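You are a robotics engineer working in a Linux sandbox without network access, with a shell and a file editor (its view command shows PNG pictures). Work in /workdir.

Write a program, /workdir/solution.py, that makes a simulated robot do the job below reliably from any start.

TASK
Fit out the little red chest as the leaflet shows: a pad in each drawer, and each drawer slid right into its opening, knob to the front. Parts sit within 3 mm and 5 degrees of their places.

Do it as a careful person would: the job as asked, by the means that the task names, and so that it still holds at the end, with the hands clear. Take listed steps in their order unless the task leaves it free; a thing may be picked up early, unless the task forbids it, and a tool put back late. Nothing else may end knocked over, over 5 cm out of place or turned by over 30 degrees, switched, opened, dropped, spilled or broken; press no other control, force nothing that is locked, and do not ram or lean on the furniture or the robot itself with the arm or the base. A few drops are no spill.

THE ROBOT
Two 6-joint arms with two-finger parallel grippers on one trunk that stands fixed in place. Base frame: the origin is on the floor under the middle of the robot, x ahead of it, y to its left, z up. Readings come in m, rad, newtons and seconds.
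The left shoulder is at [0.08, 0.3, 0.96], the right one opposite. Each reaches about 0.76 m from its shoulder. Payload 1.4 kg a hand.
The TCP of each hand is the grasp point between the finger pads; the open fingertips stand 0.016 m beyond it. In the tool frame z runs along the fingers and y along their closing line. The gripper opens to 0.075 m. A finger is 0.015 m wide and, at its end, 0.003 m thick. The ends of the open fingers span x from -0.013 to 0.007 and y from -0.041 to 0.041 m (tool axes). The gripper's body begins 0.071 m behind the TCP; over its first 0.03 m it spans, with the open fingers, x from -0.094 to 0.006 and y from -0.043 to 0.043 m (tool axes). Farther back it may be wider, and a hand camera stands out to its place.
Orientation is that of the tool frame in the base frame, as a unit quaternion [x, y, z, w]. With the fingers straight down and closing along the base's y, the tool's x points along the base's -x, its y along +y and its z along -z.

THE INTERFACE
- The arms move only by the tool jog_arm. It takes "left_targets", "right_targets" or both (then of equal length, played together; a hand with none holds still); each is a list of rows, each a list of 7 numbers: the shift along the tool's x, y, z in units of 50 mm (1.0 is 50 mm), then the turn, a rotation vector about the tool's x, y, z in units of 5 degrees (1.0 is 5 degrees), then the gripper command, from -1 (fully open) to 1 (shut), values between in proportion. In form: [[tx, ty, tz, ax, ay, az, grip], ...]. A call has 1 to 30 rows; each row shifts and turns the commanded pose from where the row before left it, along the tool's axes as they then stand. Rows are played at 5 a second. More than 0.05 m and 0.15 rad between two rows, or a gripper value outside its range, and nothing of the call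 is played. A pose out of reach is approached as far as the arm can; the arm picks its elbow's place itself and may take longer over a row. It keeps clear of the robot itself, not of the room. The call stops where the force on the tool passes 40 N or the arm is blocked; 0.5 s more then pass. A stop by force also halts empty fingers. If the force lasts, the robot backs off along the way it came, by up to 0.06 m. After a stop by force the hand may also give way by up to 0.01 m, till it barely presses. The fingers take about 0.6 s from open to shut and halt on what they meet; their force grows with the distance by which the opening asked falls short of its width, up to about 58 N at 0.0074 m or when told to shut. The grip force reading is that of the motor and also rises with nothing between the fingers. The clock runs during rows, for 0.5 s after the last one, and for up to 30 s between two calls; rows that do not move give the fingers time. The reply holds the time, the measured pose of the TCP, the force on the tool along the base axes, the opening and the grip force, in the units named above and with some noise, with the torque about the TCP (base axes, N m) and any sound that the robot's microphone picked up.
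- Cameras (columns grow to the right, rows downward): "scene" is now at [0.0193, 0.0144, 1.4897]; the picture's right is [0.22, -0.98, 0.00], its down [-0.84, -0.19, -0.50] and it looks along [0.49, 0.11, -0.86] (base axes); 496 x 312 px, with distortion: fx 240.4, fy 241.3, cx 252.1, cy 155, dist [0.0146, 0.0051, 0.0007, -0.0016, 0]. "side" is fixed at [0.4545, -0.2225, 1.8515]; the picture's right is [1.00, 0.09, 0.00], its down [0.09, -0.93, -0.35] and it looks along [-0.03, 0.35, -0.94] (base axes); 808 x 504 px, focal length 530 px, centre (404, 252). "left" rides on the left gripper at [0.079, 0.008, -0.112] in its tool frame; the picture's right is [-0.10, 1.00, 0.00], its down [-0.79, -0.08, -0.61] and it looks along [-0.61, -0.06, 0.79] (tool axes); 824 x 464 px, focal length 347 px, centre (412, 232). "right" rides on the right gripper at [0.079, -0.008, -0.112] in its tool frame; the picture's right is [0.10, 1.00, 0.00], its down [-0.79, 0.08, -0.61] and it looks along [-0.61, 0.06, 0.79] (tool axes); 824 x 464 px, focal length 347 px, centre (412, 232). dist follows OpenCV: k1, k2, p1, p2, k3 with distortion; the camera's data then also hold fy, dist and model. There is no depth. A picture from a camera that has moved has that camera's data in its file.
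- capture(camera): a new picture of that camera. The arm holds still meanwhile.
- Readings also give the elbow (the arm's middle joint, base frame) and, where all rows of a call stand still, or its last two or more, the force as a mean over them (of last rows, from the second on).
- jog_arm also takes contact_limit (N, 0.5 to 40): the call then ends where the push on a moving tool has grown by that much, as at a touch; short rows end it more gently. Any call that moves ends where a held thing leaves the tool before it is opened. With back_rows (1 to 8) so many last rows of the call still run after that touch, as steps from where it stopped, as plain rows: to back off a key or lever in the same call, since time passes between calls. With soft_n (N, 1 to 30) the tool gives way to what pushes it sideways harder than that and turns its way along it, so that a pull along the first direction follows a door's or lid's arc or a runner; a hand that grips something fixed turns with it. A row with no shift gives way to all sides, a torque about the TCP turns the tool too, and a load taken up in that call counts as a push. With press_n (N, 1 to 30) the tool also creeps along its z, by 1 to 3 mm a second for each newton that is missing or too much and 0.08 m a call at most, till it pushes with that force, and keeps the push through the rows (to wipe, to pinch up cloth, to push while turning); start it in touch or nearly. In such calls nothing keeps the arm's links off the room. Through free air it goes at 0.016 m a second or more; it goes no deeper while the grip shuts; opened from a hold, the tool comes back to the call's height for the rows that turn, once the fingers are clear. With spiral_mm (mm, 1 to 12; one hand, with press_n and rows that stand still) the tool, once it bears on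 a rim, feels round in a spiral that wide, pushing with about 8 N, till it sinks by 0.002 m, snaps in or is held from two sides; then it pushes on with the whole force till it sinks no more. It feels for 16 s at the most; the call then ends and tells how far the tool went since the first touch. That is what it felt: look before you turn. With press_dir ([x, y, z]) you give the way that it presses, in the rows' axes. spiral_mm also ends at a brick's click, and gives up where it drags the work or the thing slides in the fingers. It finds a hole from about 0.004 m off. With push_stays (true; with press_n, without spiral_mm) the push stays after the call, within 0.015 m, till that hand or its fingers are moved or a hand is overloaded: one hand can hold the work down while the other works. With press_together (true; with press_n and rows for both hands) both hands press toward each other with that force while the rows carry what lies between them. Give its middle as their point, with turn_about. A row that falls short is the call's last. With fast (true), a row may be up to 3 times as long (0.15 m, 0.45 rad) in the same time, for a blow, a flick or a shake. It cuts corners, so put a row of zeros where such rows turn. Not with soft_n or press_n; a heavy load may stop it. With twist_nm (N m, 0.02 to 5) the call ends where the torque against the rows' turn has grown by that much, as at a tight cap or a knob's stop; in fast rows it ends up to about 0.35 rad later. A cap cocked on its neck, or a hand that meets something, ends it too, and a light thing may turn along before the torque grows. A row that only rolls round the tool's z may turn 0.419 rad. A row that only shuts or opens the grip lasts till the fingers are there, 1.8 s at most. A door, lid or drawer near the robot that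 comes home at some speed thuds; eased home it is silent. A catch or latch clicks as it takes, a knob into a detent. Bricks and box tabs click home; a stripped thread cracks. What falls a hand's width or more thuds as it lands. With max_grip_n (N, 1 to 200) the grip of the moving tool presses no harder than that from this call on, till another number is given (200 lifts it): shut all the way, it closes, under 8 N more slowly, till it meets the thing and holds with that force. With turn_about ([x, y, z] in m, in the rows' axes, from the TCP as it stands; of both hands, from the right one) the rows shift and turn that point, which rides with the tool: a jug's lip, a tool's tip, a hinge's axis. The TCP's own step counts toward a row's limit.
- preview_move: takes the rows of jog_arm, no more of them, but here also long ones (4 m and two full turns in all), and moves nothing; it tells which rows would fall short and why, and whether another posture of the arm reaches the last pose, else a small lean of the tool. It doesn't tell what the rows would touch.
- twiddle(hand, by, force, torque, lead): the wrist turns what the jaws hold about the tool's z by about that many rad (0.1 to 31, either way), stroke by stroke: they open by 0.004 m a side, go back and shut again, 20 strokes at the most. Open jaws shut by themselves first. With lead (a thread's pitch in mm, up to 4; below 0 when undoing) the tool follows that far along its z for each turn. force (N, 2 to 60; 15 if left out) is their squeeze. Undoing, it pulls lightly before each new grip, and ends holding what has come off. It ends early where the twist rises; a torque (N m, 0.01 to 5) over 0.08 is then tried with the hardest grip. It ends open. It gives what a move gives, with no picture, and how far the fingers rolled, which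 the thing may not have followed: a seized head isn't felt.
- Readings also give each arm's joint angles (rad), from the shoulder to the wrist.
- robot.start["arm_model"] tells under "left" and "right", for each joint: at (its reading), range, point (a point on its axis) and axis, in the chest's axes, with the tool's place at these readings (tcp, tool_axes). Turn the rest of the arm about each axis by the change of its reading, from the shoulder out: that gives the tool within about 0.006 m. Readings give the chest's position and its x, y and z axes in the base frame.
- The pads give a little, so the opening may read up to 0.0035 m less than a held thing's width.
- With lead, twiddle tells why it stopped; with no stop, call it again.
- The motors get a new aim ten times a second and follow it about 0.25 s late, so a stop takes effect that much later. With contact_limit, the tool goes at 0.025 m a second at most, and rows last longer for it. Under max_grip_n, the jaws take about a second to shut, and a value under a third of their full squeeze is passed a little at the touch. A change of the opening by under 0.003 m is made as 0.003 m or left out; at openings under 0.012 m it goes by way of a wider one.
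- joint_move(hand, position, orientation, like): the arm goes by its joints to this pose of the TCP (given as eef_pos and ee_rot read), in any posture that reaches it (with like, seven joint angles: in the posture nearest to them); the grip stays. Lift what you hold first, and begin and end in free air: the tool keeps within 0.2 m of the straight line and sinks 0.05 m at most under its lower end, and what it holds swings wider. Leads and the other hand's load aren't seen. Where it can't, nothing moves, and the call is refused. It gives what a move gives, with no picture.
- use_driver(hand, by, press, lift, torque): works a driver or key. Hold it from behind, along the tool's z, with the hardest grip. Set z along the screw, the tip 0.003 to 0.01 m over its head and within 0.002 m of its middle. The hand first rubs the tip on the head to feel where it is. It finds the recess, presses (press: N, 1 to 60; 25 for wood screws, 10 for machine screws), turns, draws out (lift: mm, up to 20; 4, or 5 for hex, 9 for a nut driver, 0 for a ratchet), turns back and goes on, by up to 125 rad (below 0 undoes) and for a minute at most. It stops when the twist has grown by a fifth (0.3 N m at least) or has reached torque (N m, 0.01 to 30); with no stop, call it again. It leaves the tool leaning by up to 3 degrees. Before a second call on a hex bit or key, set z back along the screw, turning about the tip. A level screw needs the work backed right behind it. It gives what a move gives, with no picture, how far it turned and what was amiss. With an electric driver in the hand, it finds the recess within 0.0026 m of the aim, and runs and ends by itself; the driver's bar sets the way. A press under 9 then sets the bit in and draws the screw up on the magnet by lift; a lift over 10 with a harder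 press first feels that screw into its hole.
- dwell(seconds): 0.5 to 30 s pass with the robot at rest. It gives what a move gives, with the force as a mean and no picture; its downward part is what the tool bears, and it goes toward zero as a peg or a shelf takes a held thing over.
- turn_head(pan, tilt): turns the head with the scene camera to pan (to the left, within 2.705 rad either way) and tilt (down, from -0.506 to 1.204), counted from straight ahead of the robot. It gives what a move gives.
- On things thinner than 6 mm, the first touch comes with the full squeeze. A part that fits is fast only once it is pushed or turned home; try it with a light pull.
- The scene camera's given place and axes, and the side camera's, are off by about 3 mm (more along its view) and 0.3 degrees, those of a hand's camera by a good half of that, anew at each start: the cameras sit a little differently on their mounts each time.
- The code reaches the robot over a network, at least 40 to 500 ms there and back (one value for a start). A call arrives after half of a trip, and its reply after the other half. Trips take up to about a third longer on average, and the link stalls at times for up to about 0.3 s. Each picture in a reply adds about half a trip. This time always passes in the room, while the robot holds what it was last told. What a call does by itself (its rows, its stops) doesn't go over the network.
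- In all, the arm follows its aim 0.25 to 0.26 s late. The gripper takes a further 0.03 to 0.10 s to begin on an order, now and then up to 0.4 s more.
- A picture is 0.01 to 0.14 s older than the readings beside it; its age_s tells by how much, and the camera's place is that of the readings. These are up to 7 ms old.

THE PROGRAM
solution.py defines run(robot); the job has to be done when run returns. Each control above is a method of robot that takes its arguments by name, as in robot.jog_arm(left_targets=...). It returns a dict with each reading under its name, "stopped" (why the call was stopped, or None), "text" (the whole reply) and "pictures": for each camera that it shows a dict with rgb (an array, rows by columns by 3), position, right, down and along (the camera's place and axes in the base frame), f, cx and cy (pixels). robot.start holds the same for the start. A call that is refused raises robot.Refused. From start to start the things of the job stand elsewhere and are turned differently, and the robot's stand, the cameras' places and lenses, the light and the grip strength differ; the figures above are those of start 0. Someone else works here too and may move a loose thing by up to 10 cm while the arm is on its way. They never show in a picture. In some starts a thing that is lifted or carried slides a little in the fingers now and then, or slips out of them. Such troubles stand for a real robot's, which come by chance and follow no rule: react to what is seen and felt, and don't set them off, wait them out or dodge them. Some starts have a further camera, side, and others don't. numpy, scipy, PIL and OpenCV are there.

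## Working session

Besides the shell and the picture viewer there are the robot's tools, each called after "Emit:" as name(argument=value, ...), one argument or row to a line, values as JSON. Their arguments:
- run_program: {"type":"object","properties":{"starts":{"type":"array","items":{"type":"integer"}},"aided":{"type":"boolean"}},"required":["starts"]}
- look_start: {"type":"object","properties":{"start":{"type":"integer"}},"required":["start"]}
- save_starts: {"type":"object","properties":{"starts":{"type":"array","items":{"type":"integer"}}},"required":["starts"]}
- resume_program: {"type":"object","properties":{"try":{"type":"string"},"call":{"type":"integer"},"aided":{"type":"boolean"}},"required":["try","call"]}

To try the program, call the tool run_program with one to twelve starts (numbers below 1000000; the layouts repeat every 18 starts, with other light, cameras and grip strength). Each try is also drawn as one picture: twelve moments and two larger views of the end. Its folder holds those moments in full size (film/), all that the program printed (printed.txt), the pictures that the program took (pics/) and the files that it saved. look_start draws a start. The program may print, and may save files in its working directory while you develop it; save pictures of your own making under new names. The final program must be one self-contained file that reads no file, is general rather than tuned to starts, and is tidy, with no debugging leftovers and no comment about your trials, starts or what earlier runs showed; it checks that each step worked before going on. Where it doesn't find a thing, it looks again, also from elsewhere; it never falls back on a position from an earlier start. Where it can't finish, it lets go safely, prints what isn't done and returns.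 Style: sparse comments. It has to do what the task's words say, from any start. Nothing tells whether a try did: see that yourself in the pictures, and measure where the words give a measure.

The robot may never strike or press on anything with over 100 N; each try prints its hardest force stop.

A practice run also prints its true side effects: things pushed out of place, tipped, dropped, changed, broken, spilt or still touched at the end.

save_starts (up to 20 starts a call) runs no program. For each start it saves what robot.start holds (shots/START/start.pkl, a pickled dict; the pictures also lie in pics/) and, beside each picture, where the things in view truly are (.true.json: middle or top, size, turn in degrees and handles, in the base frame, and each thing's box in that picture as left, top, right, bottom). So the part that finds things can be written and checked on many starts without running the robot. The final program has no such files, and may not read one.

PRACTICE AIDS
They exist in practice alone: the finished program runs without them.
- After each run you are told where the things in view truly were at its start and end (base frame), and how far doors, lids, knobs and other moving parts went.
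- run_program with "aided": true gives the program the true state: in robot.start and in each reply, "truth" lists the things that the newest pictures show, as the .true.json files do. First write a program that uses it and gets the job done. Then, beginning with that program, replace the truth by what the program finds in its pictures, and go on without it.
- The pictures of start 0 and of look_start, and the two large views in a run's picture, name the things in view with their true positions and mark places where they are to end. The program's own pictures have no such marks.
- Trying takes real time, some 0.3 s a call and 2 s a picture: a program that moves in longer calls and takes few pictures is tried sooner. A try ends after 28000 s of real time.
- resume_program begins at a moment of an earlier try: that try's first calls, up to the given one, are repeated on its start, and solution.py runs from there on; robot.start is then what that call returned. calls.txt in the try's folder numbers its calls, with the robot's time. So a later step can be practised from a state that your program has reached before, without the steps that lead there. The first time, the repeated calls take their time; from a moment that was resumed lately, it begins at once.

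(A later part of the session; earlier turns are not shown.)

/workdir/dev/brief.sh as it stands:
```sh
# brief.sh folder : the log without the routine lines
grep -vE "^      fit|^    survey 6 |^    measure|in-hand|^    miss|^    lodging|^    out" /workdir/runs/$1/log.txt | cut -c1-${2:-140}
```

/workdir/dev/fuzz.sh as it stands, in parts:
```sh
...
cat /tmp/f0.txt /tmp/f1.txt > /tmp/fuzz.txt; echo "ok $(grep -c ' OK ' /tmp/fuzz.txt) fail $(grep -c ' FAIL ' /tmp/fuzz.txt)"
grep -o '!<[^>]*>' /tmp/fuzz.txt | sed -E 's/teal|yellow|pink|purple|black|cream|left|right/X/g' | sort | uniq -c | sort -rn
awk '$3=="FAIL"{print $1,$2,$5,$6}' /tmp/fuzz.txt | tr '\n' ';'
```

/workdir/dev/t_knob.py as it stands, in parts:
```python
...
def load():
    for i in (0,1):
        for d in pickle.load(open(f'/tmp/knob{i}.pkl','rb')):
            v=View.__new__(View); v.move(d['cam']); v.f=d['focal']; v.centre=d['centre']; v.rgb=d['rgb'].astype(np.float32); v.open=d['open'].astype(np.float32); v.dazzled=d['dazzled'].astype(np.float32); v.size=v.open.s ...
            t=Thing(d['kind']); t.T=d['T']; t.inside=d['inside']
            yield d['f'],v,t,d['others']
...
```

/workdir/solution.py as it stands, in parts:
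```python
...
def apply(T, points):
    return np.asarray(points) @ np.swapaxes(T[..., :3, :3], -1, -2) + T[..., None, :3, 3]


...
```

Emit:
run_program(
  starts=[346,354,345,347,352,342,351,353,355,356,357,359],
  aided=true,
)

```text
start 346: the program ran to its end; ended at 1123 s after 532 calls; force stops 0; side effects: none; picture: runs/039_start346/film.png
truly, at the start (base frame, m): drawer chest case middle [0.456, 0.033, 0.785], turned 66.0 degrees; card drawer middle [0.207, -0.177, 0.755], turned 36.0 degrees; brooch pad middle [0.648, 0.056, 0.751], turned -155.0 degrees; card drawer middle [0.515, 0.17, 0.755], turned -143.0 degrees; brooch pad middle [0.373, -0.305, 0.751], turned -137.0 degrees; card drawer middle [0.315, -0.083, 0.755], turned -141.0 degrees; ring pad middle [0.725, 0.182, 0.751], turned -115.0 degrees; card drawer middle [0.606, 0.237, 0.755], turned 35.0 degrees; ring pad middle [0.395, -0.182, 0.751], turned -111.0 degrees; movement cover middle [0.166, -0.378, 0.756], turned -45.0 degrees; parts rest middle [0.184, -0.396, 0.747], turned -45.0 degrees; wing knob middle [0.216, -0.428, 0.759], turned -135.0 degrees; long divider middle [0.117, -0.456, 0.761], turned -45.0 degrees
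truly, at the end (base frame, m): drawer chest case middle [0.442, 0.049, 0.785], turned -6.0 degrees; card drawer middle [0.411, 0.043, 0.775], turned -6.0 degrees; brooch pad middle [0.474, 0.044, 0.774], turned -6.0 degrees; card drawer middle [0.473, 0.036, 0.775], turned -6.0 degrees; brooch pad middle [0.412, 0.051, 0.774], turned 174.0 degrees; card drawer middle [0.411, 0.043, 0.81], turned -6.0 degrees; ring pad middle [0.473, 0.043, 0.809], turned 174.0 degrees; card drawer middle [0.472, 0.036, 0.81], turned -6.0 degrees; ring pad middle [0.412, 0.051, 0.809], turned 175.0 degrees; long divider middle [0.117, -0.456, 0.761], turned -45.0 degrees; short divider middle [0.085, -0.488, 0.761], turned -45.0 degrees; short divider middle [0.053, -0.52, 0.761], turned -45.0 degrees; divider rack middle [0.085, -0.488, 0.748], turned -135.0 degrees; wing knob middle [0.216, -0.428, 0.759], turned -135.0 degrees; movement cover middle [0.166, -0.378, 0.756], turned -45.0 degrees; parts rest middle [0.184, -0.396, 0.747], turned -45.0 degrees
Looking again: the teal drawer's knob is at its other end
Each drawer has its pad and is home
CHECK 4 drawers: 1.5 mm 0 deg tilt 0; 4 pads: 1.6 mm 1 deg tilt 0;

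start 354: the program ran to its end; ended at 1387 s after 646 calls; force stops 0; side effects: none; picture: runs/039_start354/film.png
truly, at the start (base frame, m): drawer chest case middle [0.4, 0.041, 0.785], turned -53.0 degrees; card drawer middle [0.208, -0.135, 0.755], turned -138.0 degrees; brooch pad middle [0.629, -0.043, 0.751], turned 147.0 degrees; card drawer middle [0.524, 0.098, 0.755], turned -168.0 degrees; brooch pad middle [0.328, -0.222, 0.751], turned -70.0 degrees; card drawer middle [0.516, -0.123, 0.755], turned -141.0 degrees; ring pad middle [0.742, 0.042, 0.751], turned -119.0 degrees; card drawer middle [0.65, 0.219, 0.755], turned -163.0 degrees; ring pad middle [0.379, -0.118, 0.751], turned -149.0 degrees; movement cover middle [0.166, -0.378, 0.756], turned -45.0 degrees; parts rest middle [0.184, -0.396, 0.747], turned -45.0 degrees; wing knob middle [0.216, -0.428, 0.759], turned -135.0 degrees; long divider middle [0.117, -0.456, 0.761], turned -45.0 degrees
truly, at the end (base frame, m): drawer chest case middle [0.426, 0.067, 0.785], turned -30.0 degrees; card drawer middle [0.395, 0.074, 0.775], turned -30.0 degrees; brooch pad middle [0.452, 0.05, 0.774], turned 150.0 degrees; card drawer middle [0.448, 0.043, 0.775], turned -30.0 degrees; brooch pad middle [0.4, 0.081, 0.774], turned 150.0 degrees; card drawer middle [0.395, 0.074, 0.81], turned -30.0 degrees; ring pad middle [0.452, 0.05, 0.809], turned -29.0 degrees; card drawer middle [0.448, 0.043, 0.81], turned -30.0 degrees; ring pad middle [0.399, 0.081, 0.809], turned 150.0 degrees; long divider middle [0.117, -0.456, 0.761], turned -45.0 degrees; short divider middle [0.085, -0.488, 0.761], turned -45.0 degrees; short divider middle [0.053, -0.52, 0.761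], turned -45.0 degrees; wing knob middle [0.216, -0.428, 0.759], turned -135.0 degrees; divider rack middle [0.085, -0.488, 0.748], turned -135.0 degrees; movement cover middle [0.166, -0.378, 0.756], turned -45.0 degrees; parts rest middle [0.184, -0.396, 0.747], turned -45.0 degrees
Each drawer has its pad and is home
CHECK 4 drawers: 0.7 mm 0 deg tilt 0; 4 pads: 1.7 mm 1 deg tilt 0;

start 345: the program ran to its end; ended at 1151 s after 551 calls; force stops 0; side effects: none; picture: runs/039_start345/film.png
truly, at the start (base frame, m): drawer chest case middle [0.41, 0.051, 0.785], turned 66.0 degrees; card drawer middle [0.24, -0.207, 0.755], turned -139.0 degrees; brooch pad middle [0.575, -0.03, 0.751], turned -165.0 degrees; card drawer middle [0.574, 0.116, 0.755], turned -119.0 degrees; brooch pad middle [0.38, -0.285, 0.751], turned -1.0 degrees; card drawer middle [0.309, -0.049, 0.755], turned -141.0 degrees; ring pad middle [0.721, 0.154, 0.751], turned 88.0 degrees; card drawer middle [0.599, 0.26, 0.755], turned -153.0 degrees; ring pad middle [0.436, -0.122, 0.751], turned -168.0 degrees; wing knob middle [0.216, -0.428, 0.759], turned -135.0 degrees; long divider middle [0.117, -0.456, 0.761], turned -45.0 degrees; movement cover middle [0.166, -0.378, 0.756], turned -45.0 degrees; parts rest middle [0.184, -0.396, 0.747], turned -45.0 degrees; short divider middle [0.085, -0.488, 0.761], turned -45.0 degrees; divider rack middle [0.085, -0.488, 0.748], turned -135.0 degrees; short divider middle [0.053, -0.52, 0.761], turned -45.0 degrees
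truly, at the end (base frame, m): drawer chest case middle [0.473, 0.092, 0.785], turned 3.0 degrees; card drawer middle [0.443, 0.081, 0.775], turned 2.0 degrees; brooch pad middle [0.503, 0.091, 0.774], turned 2.0 degrees; card drawer middle [0.503, 0.084, 0.775], turned 2.0 degrees; brooch pad middle [0.444, 0.09, 0.774], turned 2.0 degrees; card drawer middle [0.443, 0.081, 0.81], turned 3.0 degrees; ring pad middle [0.504, 0.092, 0.809], turned -177.0 degrees; card drawer middle [0.504, 0.084, 0.81], turned 3.0 degrees; ring pad middle [0.442, 0.089, 0.809], turned -177.0 degrees; long divider middle [0.117, -0.456, 0.761], turned -45.0 degrees; short divider middle [0.085, -0.488, 0.761], turned -45.0 degrees; short divider middle [0.053, -0.52, 0.761], turned -45.0 degrees; divider rack middle [0.085, -0.488, 0.748], turned -135.0 degrees; wing knob middle [0.216, -0.428, 0.759], turned -135.0 degrees; movement cover middle [0.166, -0.378, 0.756], turned -45.0 degrees; parts rest middle [0.184, -0.396, 0.747], turned -45.0 degrees
Each drawer has its pad and is home
CHECK 4 drawers: 1.2 mm 1 deg tilt 0; 4 pads: 2.3 mm 1 deg tilt 0;

start 347: the program ran to its end; ended at 1306 s after 634 calls; force stops 0; side effects: none; picture: runs/039_start347/film.png
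truly, at the start (base frame, m): drawer chest case middle [0.436, 0.078, 0.785], turned 71.0 degrees; card drawer middle [0.257, -0.256, 0.755], turned -39.0 degrees; brooch pad middle [0.629, -0.04, 0.751], turned -109.0 degrees; card drawer middle [0.586, 0.133, 0.755], turned -110.0 degrees; brooch pad middle [0.501, -0.309, 0.751], turned -133.0 degrees; card drawer middle [0.307, -0.105, 0.755], turned -169.0 degrees; ring pad middle [0.712, 0.014, 0.751], turned -154.0 degrees; card drawer middle [0.655, 0.213, 0.755], turned -152.0 degrees; ring pad middle [0.521, -0.146, 0.751], turned -79.0 degrees; movement cover middle [0.166, -0.378, 0.756], turned -45.0 degrees; parts rest middle [0.184, -0.396, 0.747], turned -45.0 degrees; wing knob middle [0.216, -0.428, 0.759], turned -135.0 degrees; long divider middle [0.117, -0.456, 0.761], turned -45.0 degrees; short divider middle [0.085, -0.488, 0.761], turned -45.0 degrees; divider rack middle [0.085, -0.488, 0.748], turned -135.0 degrees
truly, at the end (base frame, m): drawer chest case middle [0.408, 0.026, 0.785], turned 17.0 degrees; card drawer middle [0.381, 0.008, 0.775], turned 17.0 degrees; brooch pad middle [0.439, 0.033, 0.774], turned -162.0 degrees; card drawer middle [0.44, 0.026, 0.775], turned 18.0 degrees; brooch pad middle [0.379, 0.016, 0.774], turned 18.0 degrees; card drawer middle [0.382, 0.008, 0.81], turned 18.0 degrees; ring pad middle [0.438, 0.033, 0.809], turned 18.0 degrees; card drawer middle [0.44, 0.026, 0.81], turned 18.0 degrees; ring pad middle [0.379, 0.015, 0.809], turned -162.0 degrees; long divider middle [0.117, -0.456, 0.761], turned -45.0 degrees; short divider middle [0.085, -0.488, 0.761], turned -45.0 degrees; short divider middle [0.053, -0.52, 0.761], turned -45.0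 degrees; divider rack middle [0.085, -0.488, 0.748], turned -135.0 degrees; wing knob middle [0.216, -0.428, 0.759], turned -135.0 degrees; movement cover middle [0.166, -0.378, 0.756], turned -45.0 degrees; parts rest middle [0.184, -0.396, 0.747], turned -45.0 degrees
Looking again: the yellow drawer's pad isn't seated
Looking again: the pink drawer's pad isn't seated
Each drawer has its pad and is home
CHECK 4 drawers: 0.8 mm 1 deg tilt 0; 4 pads: 1.0 mm 1 deg tilt 0;

start 352: the program ran to its end; ended at 1252 s after 581 calls; force stops 0; side effects: none; picture: runs/039_start352/film.png
truly, at the start (base frame, m): drawer chest case middle [0.506, -0.088, 0.785], turned 61.0 degrees; card drawer middle [0.295, -0.412, 0.755], turned -95.0 degrees; brooch pad middle [0.482, 0.037, 0.751], turned -82.0 degrees; card drawer middle [0.22, -0.084, 0.755], turned -7.0 degrees; brooch pad middle [0.52, -0.384, 0.751], turned -78.0 degrees; card drawer middle [0.299, -0.233, 0.755], turned 132.0 degrees; ring pad middle [0.483, 0.153, 0.751], turned -96.0 degrees; card drawer middle [0.303, 0.068, 0.755], turned -56.0 degrees; ring pad middle [0.463, -0.276, 0.751], turned -59.0 degrees; leaflet middle [0.703, -0.167, 0.873], turned -91.0 degrees; movement cover middle [0.385, -0.6, 0.756], turned 0.0 degrees
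truly, at the end (base frame, m): drawer chest case middle [0.482, -0.001, 0.785], turned -3.0 degrees; card drawer middle [0.451, -0.009, 0.775], turned -3.0 degrees; brooch pad middle [0.512, -0.005, 0.774], turned 178.0 degrees; card drawer middle [0.512, -0.012, 0.775], turned -2.0 degrees; brooch pad middle [0.452, -0.001, 0.774], turned -2.0 degrees; card drawer middle [0.451, -0.009, 0.81], turned -3.0 degrees; ring pad middle [0.513, -0.005, 0.809], turned -2.0 degrees; card drawer middle [0.512, -0.012, 0.81], turned -3.0 degrees; ring pad middle [0.451, -0.002, 0.809], turned 178.0 degrees; movement cover middle [0.385, -0.6, 0.756], turned 0.0 degrees; parts rest middle [0.41, -0.6, 0.747], turned 0.0 degrees; long divider middle [0.405, -0.69, 0.761], turned 0.0 degrees; wing knob middle [0.455, -0.6, 0.759], turned -90.0 degrees; short divider middle [0.405, -0.735, 0.761], turned 0.0 degrees; divider rack middle [0.405, -0.735, 0.748], turned -90.0 degrees; short divider middle [0.405, -0.78, 0.761], turned 0.0 degrees
truly, parts that move: glue warmer heat switch turns from -7 (shut) to 7 (open) degrees: -7 at the start, -7 to -7 on the way, -7 at the end
Looking again: the teal drawer missed its opening
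Looking again: the teal drawer missed its opening
Each drawer has its pad and is home
CHECK 4 drawers: 0.6 mm 1 deg tilt 0; 4 pads: 0.9 mm 1 deg tilt 0;

start 342: the program ran to its end; ended at 1530 s after 645 calls; force stops 0; side effects: none; picture: runs/039_start342/film.png
truly, at the start (base frame, m): drawer chest case middle [0.367, 0.091, 0.785], turned 116.0 degrees; card drawer middle [0.541, -0.148, 0.755], turned -27.0 degrees; brooch pad middle [0.445, 0.388, 0.751], turned -74.0 degrees; card drawer middle [0.435, 0.227, 0.755], turned -39.0 degrees; brooch pad middle [0.686, -0.019, 0.751], turned -12.0 degrees; card drawer middle [0.498, -0.016, 0.755], turned -42.0 degrees; ring pad middle [0.408, 0.479, 0.751], turned -34.0 degrees; card drawer middle [0.223, 0.267, 0.755], turned -82.0 degrees; ring pad middle [0.61, 0.102, 0.751], turned -67.0 degrees; leaflet middle [0.69, 0.389, 0.873], turned -44.0 degrees
truly, at the end (base frame, m): drawer chest case middle [0.397, 0.021, 0.785], turned 159.0 degrees; card drawer middle [0.429, 0.018, 0.775], turned 159.0 degrees; brooch pad middle [0.369, 0.034, 0.774], turned 157.0 degrees; card drawer middle [0.372, 0.041, 0.775], turned 158.0 degrees; brooch pad middle [0.426, 0.011, 0.774], turned 159.0 degrees; card drawer middle [0.429, 0.018, 0.81], turned 158.0 degrees; ring pad middle [0.369, 0.035, 0.809], turned -22.0 degrees; card drawer middle [0.372, 0.041, 0.81], turned 158.0 degrees; ring pad middle [0.427, 0.012, 0.809], turned 158.0 degrees
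Each drawer has its pad and is home
CHECK 4 drawers: 1.0 mm 1 deg tilt 0; 4 pads: 1.1 mm 2 deg tilt 0;

start 351: the program ran to its end; ended at 1144 s after 533 calls; force stops 0; side effects: none; picture: runs/039_start351/film.png
truly, at the start (base frame, m): drawer chest case middle [0.417, -0.238, 0.785], turned 52.0 degrees; card drawer middle [0.403, -0.553, 0.755], turned -77.0 degrees; brooch pad middle [0.564, -0.058, 0.751], turned -100.0 degrees; card drawer middle [0.368, -0.107, 0.755], turned -93.0 degrees; brooch pad middle [0.52, -0.553, 0.751], turned -149.0 degrees; card drawer middle [0.415, -0.409, 0.755], turned -140.0 degrees; ring pad middle [0.658, 0.022, 0.751], turned -101.0 degrees; card drawer middle [0.431, 0.013, 0.755], turned -93.0 degrees; ring pad middle [0.53, -0.366, 0.751], turned -99.0 degrees
truly, at the end (base frame, m): drawer chest case middle [0.471, -0.15, 0.785], turned -3.0 degrees; card drawer middle [0.439, -0.157, 0.775], turned -3.0 degrees; brooch pad middle [0.502, -0.153, 0.774], turned 177.0 degrees; card drawer middle [0.501, -0.161, 0.775], turned -3.0 degrees; brooch pad middle [0.44, -0.149, 0.774], turned -3.0 degrees; card drawer middle [0.44, -0.158, 0.81], turned -3.0 degrees; ring pad middle [0.502, -0.153, 0.809], turned -3.0 degrees; card drawer middle [0.501, -0.161, 0.81], turned -3.0 degrees; ring pad middle [0.44, -0.15, 0.809], turned -3.0 degrees
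Each drawer has its pad and is home
CHECK 4 drawers: 1.2 mm 0 deg tilt 0; 4 pads: 1.4 mm 0 deg tilt 0;

start 353: the program ran to its end; ended at 988 s after 471 calls; force stops 0; side effects: none; picture: runs/039_start353/film.png
truly, at the start (base frame, m): drawer chest case middle [0.52, 0.047, 0.785], turned -3.0 degrees; card drawer middle [0.4, -0.326, 0.755], turned -13.0 degrees; brooch pad middle [0.535, 0.174, 0.751], turned -67.0 degrees; card drawer middle [0.311, 0.115, 0.755], turned -114.0 degrees; brooch pad middle [0.631, -0.316, 0.751], turned -56.0 degrees; card drawer middle [0.305, -0.087, 0.755], turned -168.0 degrees; ring pad middle [0.536, 0.274, 0.751], turned -56.0 degrees; card drawer middle [0.373, 0.244, 0.755], turned -55.0 degrees; ring pad middle [0.473, -0.126, 0.751], turned 7.0 degrees
truly, at the end (base frame, m): drawer chest case middle [0.53, 0.068, 0.785], turned -2.0 degrees; card drawer middle [0.499, 0.059, 0.775], turned -1.0 degrees; brooch pad middle [0.561, 0.064, 0.774], turned -2.0 degrees; card drawer middle [0.56, 0.057, 0.775], turned -2.0 degrees; brooch pad middle [0.499, 0.067, 0.774], turned -1.0 degrees; card drawer middle [0.499, 0.059, 0.81], turned -2.0 degrees; ring pad middle [0.56, 0.065, 0.809], turned -1.0 degrees; card drawer middle [0.56, 0.057, 0.81], turned -2.0 degrees; ring pad middle [0.499, 0.067, 0.809], turned 179.0 degrees; movement cover middle [0.435, -0.5, 0.756], turned 0.0 degrees; parts rest middle [0.46, -0.5, 0.747], turned 0.0 degrees; long divider middle [0.455, -0.59, 0.761], turned 0.0 degrees; short divider middle [0.455, -0.635, 0.761], turned 0.0 degrees; divider rack middle [0.455, -0.635, 0.748], turned -90.0 degrees; wing knob middle [0.505, -0.5, 0.759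], turned -90.0 degrees; short divider middle [0.455, -0.68, 0.761], turned 0.0 degrees
Looking again: the yellow drawer missed its opening
Each drawer has its pad and is home
CHECK 4 drawers: 0.8 mm 1 deg tilt 0; 4 pads: 1.0 mm 1 deg tilt 0;

start 355: the program ran to its end; ended at 841 s after 394 calls; force stops 0; side effects: none; picture: runs/039_start355/film.png
truly, at the start (base frame, m): drawer chest case middle [0.547, 0.065, 0.785], turned -98.0 degrees; card drawer middle [0.442, -0.248, 0.755], turned -92.0 degrees; brooch pad middle [0.529, 0.199, 0.751], turned 84.0 degrees; card drawer middle [0.37, 0.176, 0.755], turned -90.0 degrees; brooch pad middle [0.578, -0.286, 0.751], turned -64.0 degrees; card drawer middle [0.375, -0.101, 0.755], turned -142.0 degrees; ring pad middle [0.55, 0.339, 0.751], turned -70.0 degrees; card drawer middle [0.403, 0.303, 0.755], turned 48.0 degrees; ring pad middle [0.503, -0.094, 0.751], turned -104.0 degrees
truly, at the end (base frame, m): drawer chest case middle [0.55, 0.062, 0.785], turned -95.0 degrees; card drawer middle [0.543, 0.094, 0.775], turned -96.0 degrees; brooch pad middle [0.545, 0.032, 0.774], turned 84.0 degrees; card drawer middle [0.538, 0.033, 0.775], turned -95.0 degrees; brooch pad middle [0.55, 0.093, 0.774], turned -96.0 degrees; card drawer middle [0.543, 0.093, 0.81], turned -95.0 degrees; ring pad middle [0.546, 0.032, 0.809], turned 85.0 degrees; card drawer middle [0.538, 0.032, 0.81], turned -95.0 degrees; ring pad middle [0.552, 0.092, 0.809], turned 85.0 degrees; movement cover middle [0.485, -0.45, 0.756], turned 0.0 degrees; long divider middle [0.505, -0.54, 0.761], turned 0.0 degrees; short divider middle [0.505, -0.585, 0.761], turned 0.0 degrees; parts rest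 middle [0.51, -0.45, 0.747], turned 0.0 degrees; divider rack middle [0.505, -0.585, 0.748], turned -90.0 degrees; short divider middle [0.505, -0.63, 0.761], turned 0.0 degrees
Each drawer has its pad and is home
CHECK 4 drawers: 0.8 mm 1 deg tilt 0; 4 pads: 1.5 mm 1 deg tilt 0;

start 356: the program ran to its end; ended at 1092 s after 449 calls; force stops 0; side effects: none; picture: runs/039_start356/film.png
truly, at the start (base frame, m): drawer chest case middle [0.515, -0.066, 0.785], turned -1.0 degrees; card drawer middle [0.389, -0.372, 0.755], turned -30.0 degrees; brooch pad middle [0.549, 0.04, 0.751], turned -115.0 degrees; card drawer middle [0.358, 0.024, 0.755], turned -66.0 degrees; brooch pad middle [0.446, -0.244, 0.751], turned -86.0 degrees; card drawer middle [0.332, -0.124, 0.755], turned -110.0 degrees; ring pad middle [0.515, 0.14, 0.751], turned -93.0 degrees; card drawer middle [0.368, 0.17, 0.755], turned -43.0 degrees; ring pad middle [0.568, -0.173, 0.751], turned -80.0 degrees
truly, at the end (base frame, m): drawer chest case middle [0.519, -0.048, 0.785], turned -9.0 degrees; card drawer middle [0.487, -0.053, 0.775], turned -8.0 degrees; brooch pad middle [0.549, -0.055, 0.774], turned -9.0 degrees; card drawer middle [0.548, -0.062, 0.775], turned -9.0 degrees; brooch pad middle [0.488, -0.046, 0.774], turned -8.0 degrees; card drawer middle [0.488, -0.053, 0.81], turned -9.0 degrees; ring pad middle [0.549, -0.055, 0.809], turned -9.0 degrees; card drawer middle [0.547, -0.062, 0.81], turned -9.0 degrees; ring pad middle [0.489, -0.046, 0.809], turned 172.0 degrees; movement cover middle [0.485, -0.55, 0.756], turned 0.0 degrees; parts rest middle [0.51, -0.55, 0.747], turned 0.0 degrees; long divider middle [0.505, -0.64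, 0.761], turned 0.0 degrees
Looking again: the black part has moved
Each drawer has its pad and is home
CHECK 4 drawers: 1.1 mm 1 deg tilt 0; 4 pads: 1.1 mm 1 deg tilt 0;

start 357: the program ran to its end; ended at 848 s after 420 calls; force stops 0; side effects: none; picture: runs/039_start357/film.png
truly, at the start (base frame, m): drawer chest case middle [0.532, 0.065, 0.785], turned -156.0 degrees; card drawer middle [0.445, -0.244, 0.755], turned -101.0 degrees; brooch pad middle [0.557, 0.201, 0.751], turned -79.0 degrees; card drawer middle [0.345, 0.125, 0.755], turned -125.0 degrees; brooch pad middle [0.579, -0.234, 0.751], turned -94.0 degrees; card drawer middle [0.352, -0.124, 0.755], turned -109.0 degrees; ring pad middle [0.55, 0.294, 0.751], turned -69.0 degrees; card drawer middle [0.39, 0.266, 0.755], turned 176.0 degrees; ring pad middle [0.502, -0.153, 0.751], turned -97.0 degrees
truly, at the end (base frame, m): drawer chest case middle [0.539, 0.057, 0.785], turned -159.0 degrees; card drawer middle [0.565, 0.078, 0.775], turned -159.0 degrees; brooch pad middle [0.51, 0.049, 0.774], turned -159.0 degrees; card drawer middle [0.508, 0.056, 0.775], turned -159.0 degrees; brooch pad middle [0.567, 0.071, 0.774], turned -159.0 degrees; card drawer middle [0.565, 0.077, 0.81], turned -159.0 degrees; ring pad middle [0.51, 0.049, 0.809], turned -159.0 degrees; card drawer middle [0.508, 0.055, 0.81], turned -159.0 degrees; ring pad middle [0.567, 0.071, 0.809], turned -159.0 degrees; movement cover middle [0.485, -0.45, 0.756], turned 0.0 degrees; long divider middle [0.505, -0.54, 0.761], turned 0.0 degrees; short divider middle [0.505, -0.585, 0.761], turned 0.0 degrees; parts rest middle [0.51, -0.45, 0.747], turned 0.0 degrees; divider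 rack middle [0.505, -0.585, 0.748], turned -90.0 degrees; short divider middle [0.505, -0.63, 0.761], turned 0.0 degrees
Looking again: the purple drawer's knob is at its other end
Each drawer has its pad and is home
CHECK 4 drawers: 1.6 mm 0 deg tilt 0; 4 pads: 1.2 mm 0 deg tilt 0;

start 359: the program ran to its end; ended at 968 s after 419 calls; force stops 0; side effects: none; picture: runs/039_start359/film.png
truly, at the start (base frame, m): drawer chest case middle [0.385, -0.261, 0.785], turned -80.0 degrees; card drawer middle [0.398, -0.568, 0.755], turned -85.0 degrees; brooch pad middle [0.529, -0.177, 0.751], turned -73.0 degrees; card drawer middle [0.364, -0.142, 0.755], turned -88.0 degrees; brooch pad middle [0.557, -0.553, 0.751], turned -96.0 degrees; card drawer middle [0.349, -0.419, 0.755], turned -73.0 degrees; ring pad middle [0.668, -0.026, 0.751], turned -91.0 degrees; card drawer middle [0.383, 0.032, 0.755], turned -110.0 degrees; ring pad middle [0.549, -0.366, 0.751], turned -61.0 degrees
truly, at the end (base frame, m): drawer chest case middle [0.488, -0.232, 0.785], turned -127.0 degrees; card drawer middle [0.499, -0.202, 0.775], turned -127.0 degrees; brooch pad middle [0.467, -0.255, 0.774], turned -128.0 degrees; card drawer middle [0.461, -0.251, 0.775], turned -128.0 degrees; brooch pad middle [0.505, -0.207, 0.774], turned -127.0 degrees; card drawer middle [0.499, -0.202, 0.81], turned -127.0 degrees; ring pad middle [0.467, -0.255, 0.809], turned -128.0 degrees; card drawer middle [0.462, -0.251, 0.81], turned -128.0 degrees; ring pad middle [0.505, -0.207, 0.809], turned -126.0 degrees
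Each drawer has its pad and is home
CHECK 4 drawers: 0.9 mm 1 deg tilt 0; 4 pads: 1.0 mm 1 deg tilt 0;
```

```bash
cd /workdir; cp final_037.py solution.py; cd dev; cat > t_env.py <<'E'
from lib import *
from scipy.optimize import differential_evolution
d=pickle.load(open('../runs/038_start331/self2.pkl','rb'))
d2=pickle.load(open('../runs/023_start13/self.pkl','rb'))+pickle.load(open('../runs/021_start4/self.pkl','rb'))
d=[x for x in d if 'body' in x[4] or 'every' in x[4]]+[x for x in d2 if 'every' in x[4]]
d=[x for x in d if not ('row 1' in x[4])]
T=np.array([x[1] for x in d]); bad=np.array(['body' in x[4] for x in d]); print(len(d),bad.sum())
s=np.linspace(0,1,7)[:,None]
def margin(p):
    xf,zb,zt=p[:3]; out=[]
    for x0,z0,x1,z1,r in p[3:].reshape(-1,5):
        P=apply(T,(1-s)*(x0,0,z0)+s*(x1,0,z1))
        dx=np.maximum(P[...,0]-xf,0); dz=np.maximum(np.maximum(zb-P[...,2],P[...,2]-zt),0); dy=np.maximum(abs(P[...,1])-0.412,0)
        out.append(np.sqrt(dx**2+dz**2+dy**2).min(1)-r)
    return np.min(out,0)
def loss(p):
    m=margin(p); return np.log1p(np.exp(np.clip(np.where(bad,m,-m)/0.002,-30,8))).sum()
b=[(0.157,0.158),(0.7,0.82),(0.88,0.92)]+[(-0.06,0.01),(-0.06,0.02),(-0.07,0),(-0.17,-0.05),(0.02,0.09)]+[(-0.06,0.01),(-0.06,0.02),(-0.07,0),(-0.1,0.0),(0.0,0.07)]+[(0.03,0.1),(-0.15,-0.09),(0.03,0.1),(-0.15,-0.09),(0.0,0.05)]
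r=differential_evolution(loss,b,maxiter=250,popsize=8,seed=0,tol=1e-4); m=margin(r.x)
print(r.fun,np.round(r.x[:3]*1000),np.round(r.x[3:].reshape(-1,5)*1000),'errors',((m<0)!=bad).sum(),np.round(m[(m<0)!=bad]*1000))
E
timeout 560 python t_env.py
```

```text
1583 487
130.20584287862366 [158. 800. 880.] [[ -36.  -24.  -26.  -66.   64.]
 [ -50.  -37.  -58.  -54.   38.]
 [  83. -128.   76. -125.   31.]] errors 47 [ -9.  -7.   3.  -6.   0.   6.   2.   7.  -0.   6.  -2.   4.  -7.   3.  -1.   1.   0.   0.  -5.  -2.  -5.   3.   3.   6.  -0.  -5.  -1.  -5.   3. -13.   2.   4.  -3.   1.  -5.
   7.  -1.   1.   3.  -0. -37.  -7.  -1.  -2.  -4. -17. -22.]
```

```bash
cd /workdir; grep -H "SHORT\|fell short" runs/0{28,29,30,31,34,35,36,39}_*/log.txt | cut -c1-260 | head -20; for r in 346 354 352; do echo == $r; bash dev/brief.sh 039_start$r | head -14; done; cat runs/0{30,31,36,39}_*/printed.txt | grep Looking | sed -E 's/teal|yellow|pink|purple|black|cream|left|right/X/g; s/row [0-9]+/row N/' | cut -c1-110 | sort | uniq -c | sort -rn
```

```text
runs/031_start270/log.txt:   !! drag the left arm was stopped: it fell short
runs/036_start270/log.txt:   !! drag the left arm was stopped: it fell short
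== 346
cwd /workdir/runs/039_start346 [[0.456, 0.033, 0.785]]
   6 find_front 
    contrast 0.10381067 24 20
  12 drag right teal (195,-163,-145)>(269,-176,-145)  lean 0.5
    survey 29 teal (269,-176,-145) > (260,-183,-142) | drawer(262,-183,38 z15)
  29 pick right black (373,-305,44) g9
  39 fill right teal (260,-183,-142)
    survey 53 teal (265,-186,-142) > (267,-192,-141) | drawer(267,-191,38 z15) brooch(268,-191,-142 z14)
  53 drag left black (646,60,21)>(600,80,21) pinch lean 0.7
    survey 72 black (600,80,21) > (602,77,31) | brooch(604,73,-149 z11)
  72 drag left cream (723,188,65)>(686,154,65) pinch lean 0.7
  93 push left (456,35,65) stroke 6 x1 hand 13 > (440,-1,65)
 108 push left (437,-2,65) stroke 10 x1 hand 1 > (462,-21,44)
 121 push right (460,-22,41) stroke 4 x2 hand 28 > (438,36,-1)
== 354
cwd /workdir/runs/039_start354 [[0.4, 0.041, 0.785]]
    survey 7 chest None > (403,42,128) | chest(400,41,-53 z45)
    survey 7 teal None > (207,-136,-137) | drawer(213,-141,-138 z15)
    survey 7 yellow None > (528,89,-167) | drawer(526,91,-168 z15)
    survey 7 pink None > (523,-128,-140) | drawer(521,-129,-141 z15)
    survey 7 purple None > (654,211,-163) | drawer(652,212,-163 z15)
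    survey 7 black None > (633,-44,147) | brooch(629,-43,147 z11)
    survey 7 black None > (330,-224,110) | brooch(328,-222,-70 z11)
    survey 7 cream None > (747,43,61) | ring(742,42,-119 z11)
    survey 7 cream None > (382,-119,32) | ring(379,-118,-149 z11)
   7 find_front 
    contrast 0.1844908 24 20
  20 drag right teal (207,-136,-137)>(282,-138,-137)  lean 0.4
    survey 40 teal (282,-138,-137) > (266,-145,-144) | drawer(268,-143,-142 z15)
== 352
cwd /workdir/runs/039_start352 [[0.506, -0.088, 0.785]]
    survey 7 chest None > (511,-87,60) | chest(506,-88,61 z45)
    survey 7 teal None > (304,-408,-95) | drawer(302,-413,-95 z15)
    survey 7 yellow None > (226,-74,-6) | drawer(221,-77,-7 z15)
    survey 7 pink None > (296,-234,132) | drawer(293,-238,132 z15)
    survey 7 purple None > (312,73,-57) | drawer(309,72,-56 z15)
    survey 7 black None > (486,39,99) | brooch(482,37,-82 z11)
    survey 7 black None > (522,-381,102) | brooch(520,-384,-78 z11)
    survey 7 cream None > (487,157,84) | ring(483,153,-96 z11)
    survey 7 cream None > (466,-273,119) | ring(463,-276,-59 z11)
   7 find_front 
    contrast 0.19697857 24 20
  15 pick right black (522,-381,102) g9
  30 fill right teal (304,-408,-95)
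     68 Looking again: no way to get a pad into the X drawer
     23 Looking again: no way to handle the X part
     10 Looking again: the X drawer's knob is at its other end
      8 Looking again: the X drawer missed its opening
      6 Looking again: the X part has moved
      3 Looking again: the chest part has moved
      3 Looking again: the X arm was stopped: stopped in row N (X hand): the held thing X the tool; the commanded pose
      2 Looking again: the fingers met something at the X part
      2 Looking again: the X part isn't held as it should be
      2 Looking again: the X drawer's pad isn't seated
      2 Looking again: the X arm was stopped: it fell short
      2 Looking again: out of the X arm's reach
      2 Looking again: can't find these parts: X
      1 Looking again: the fingers missed the X pad
```

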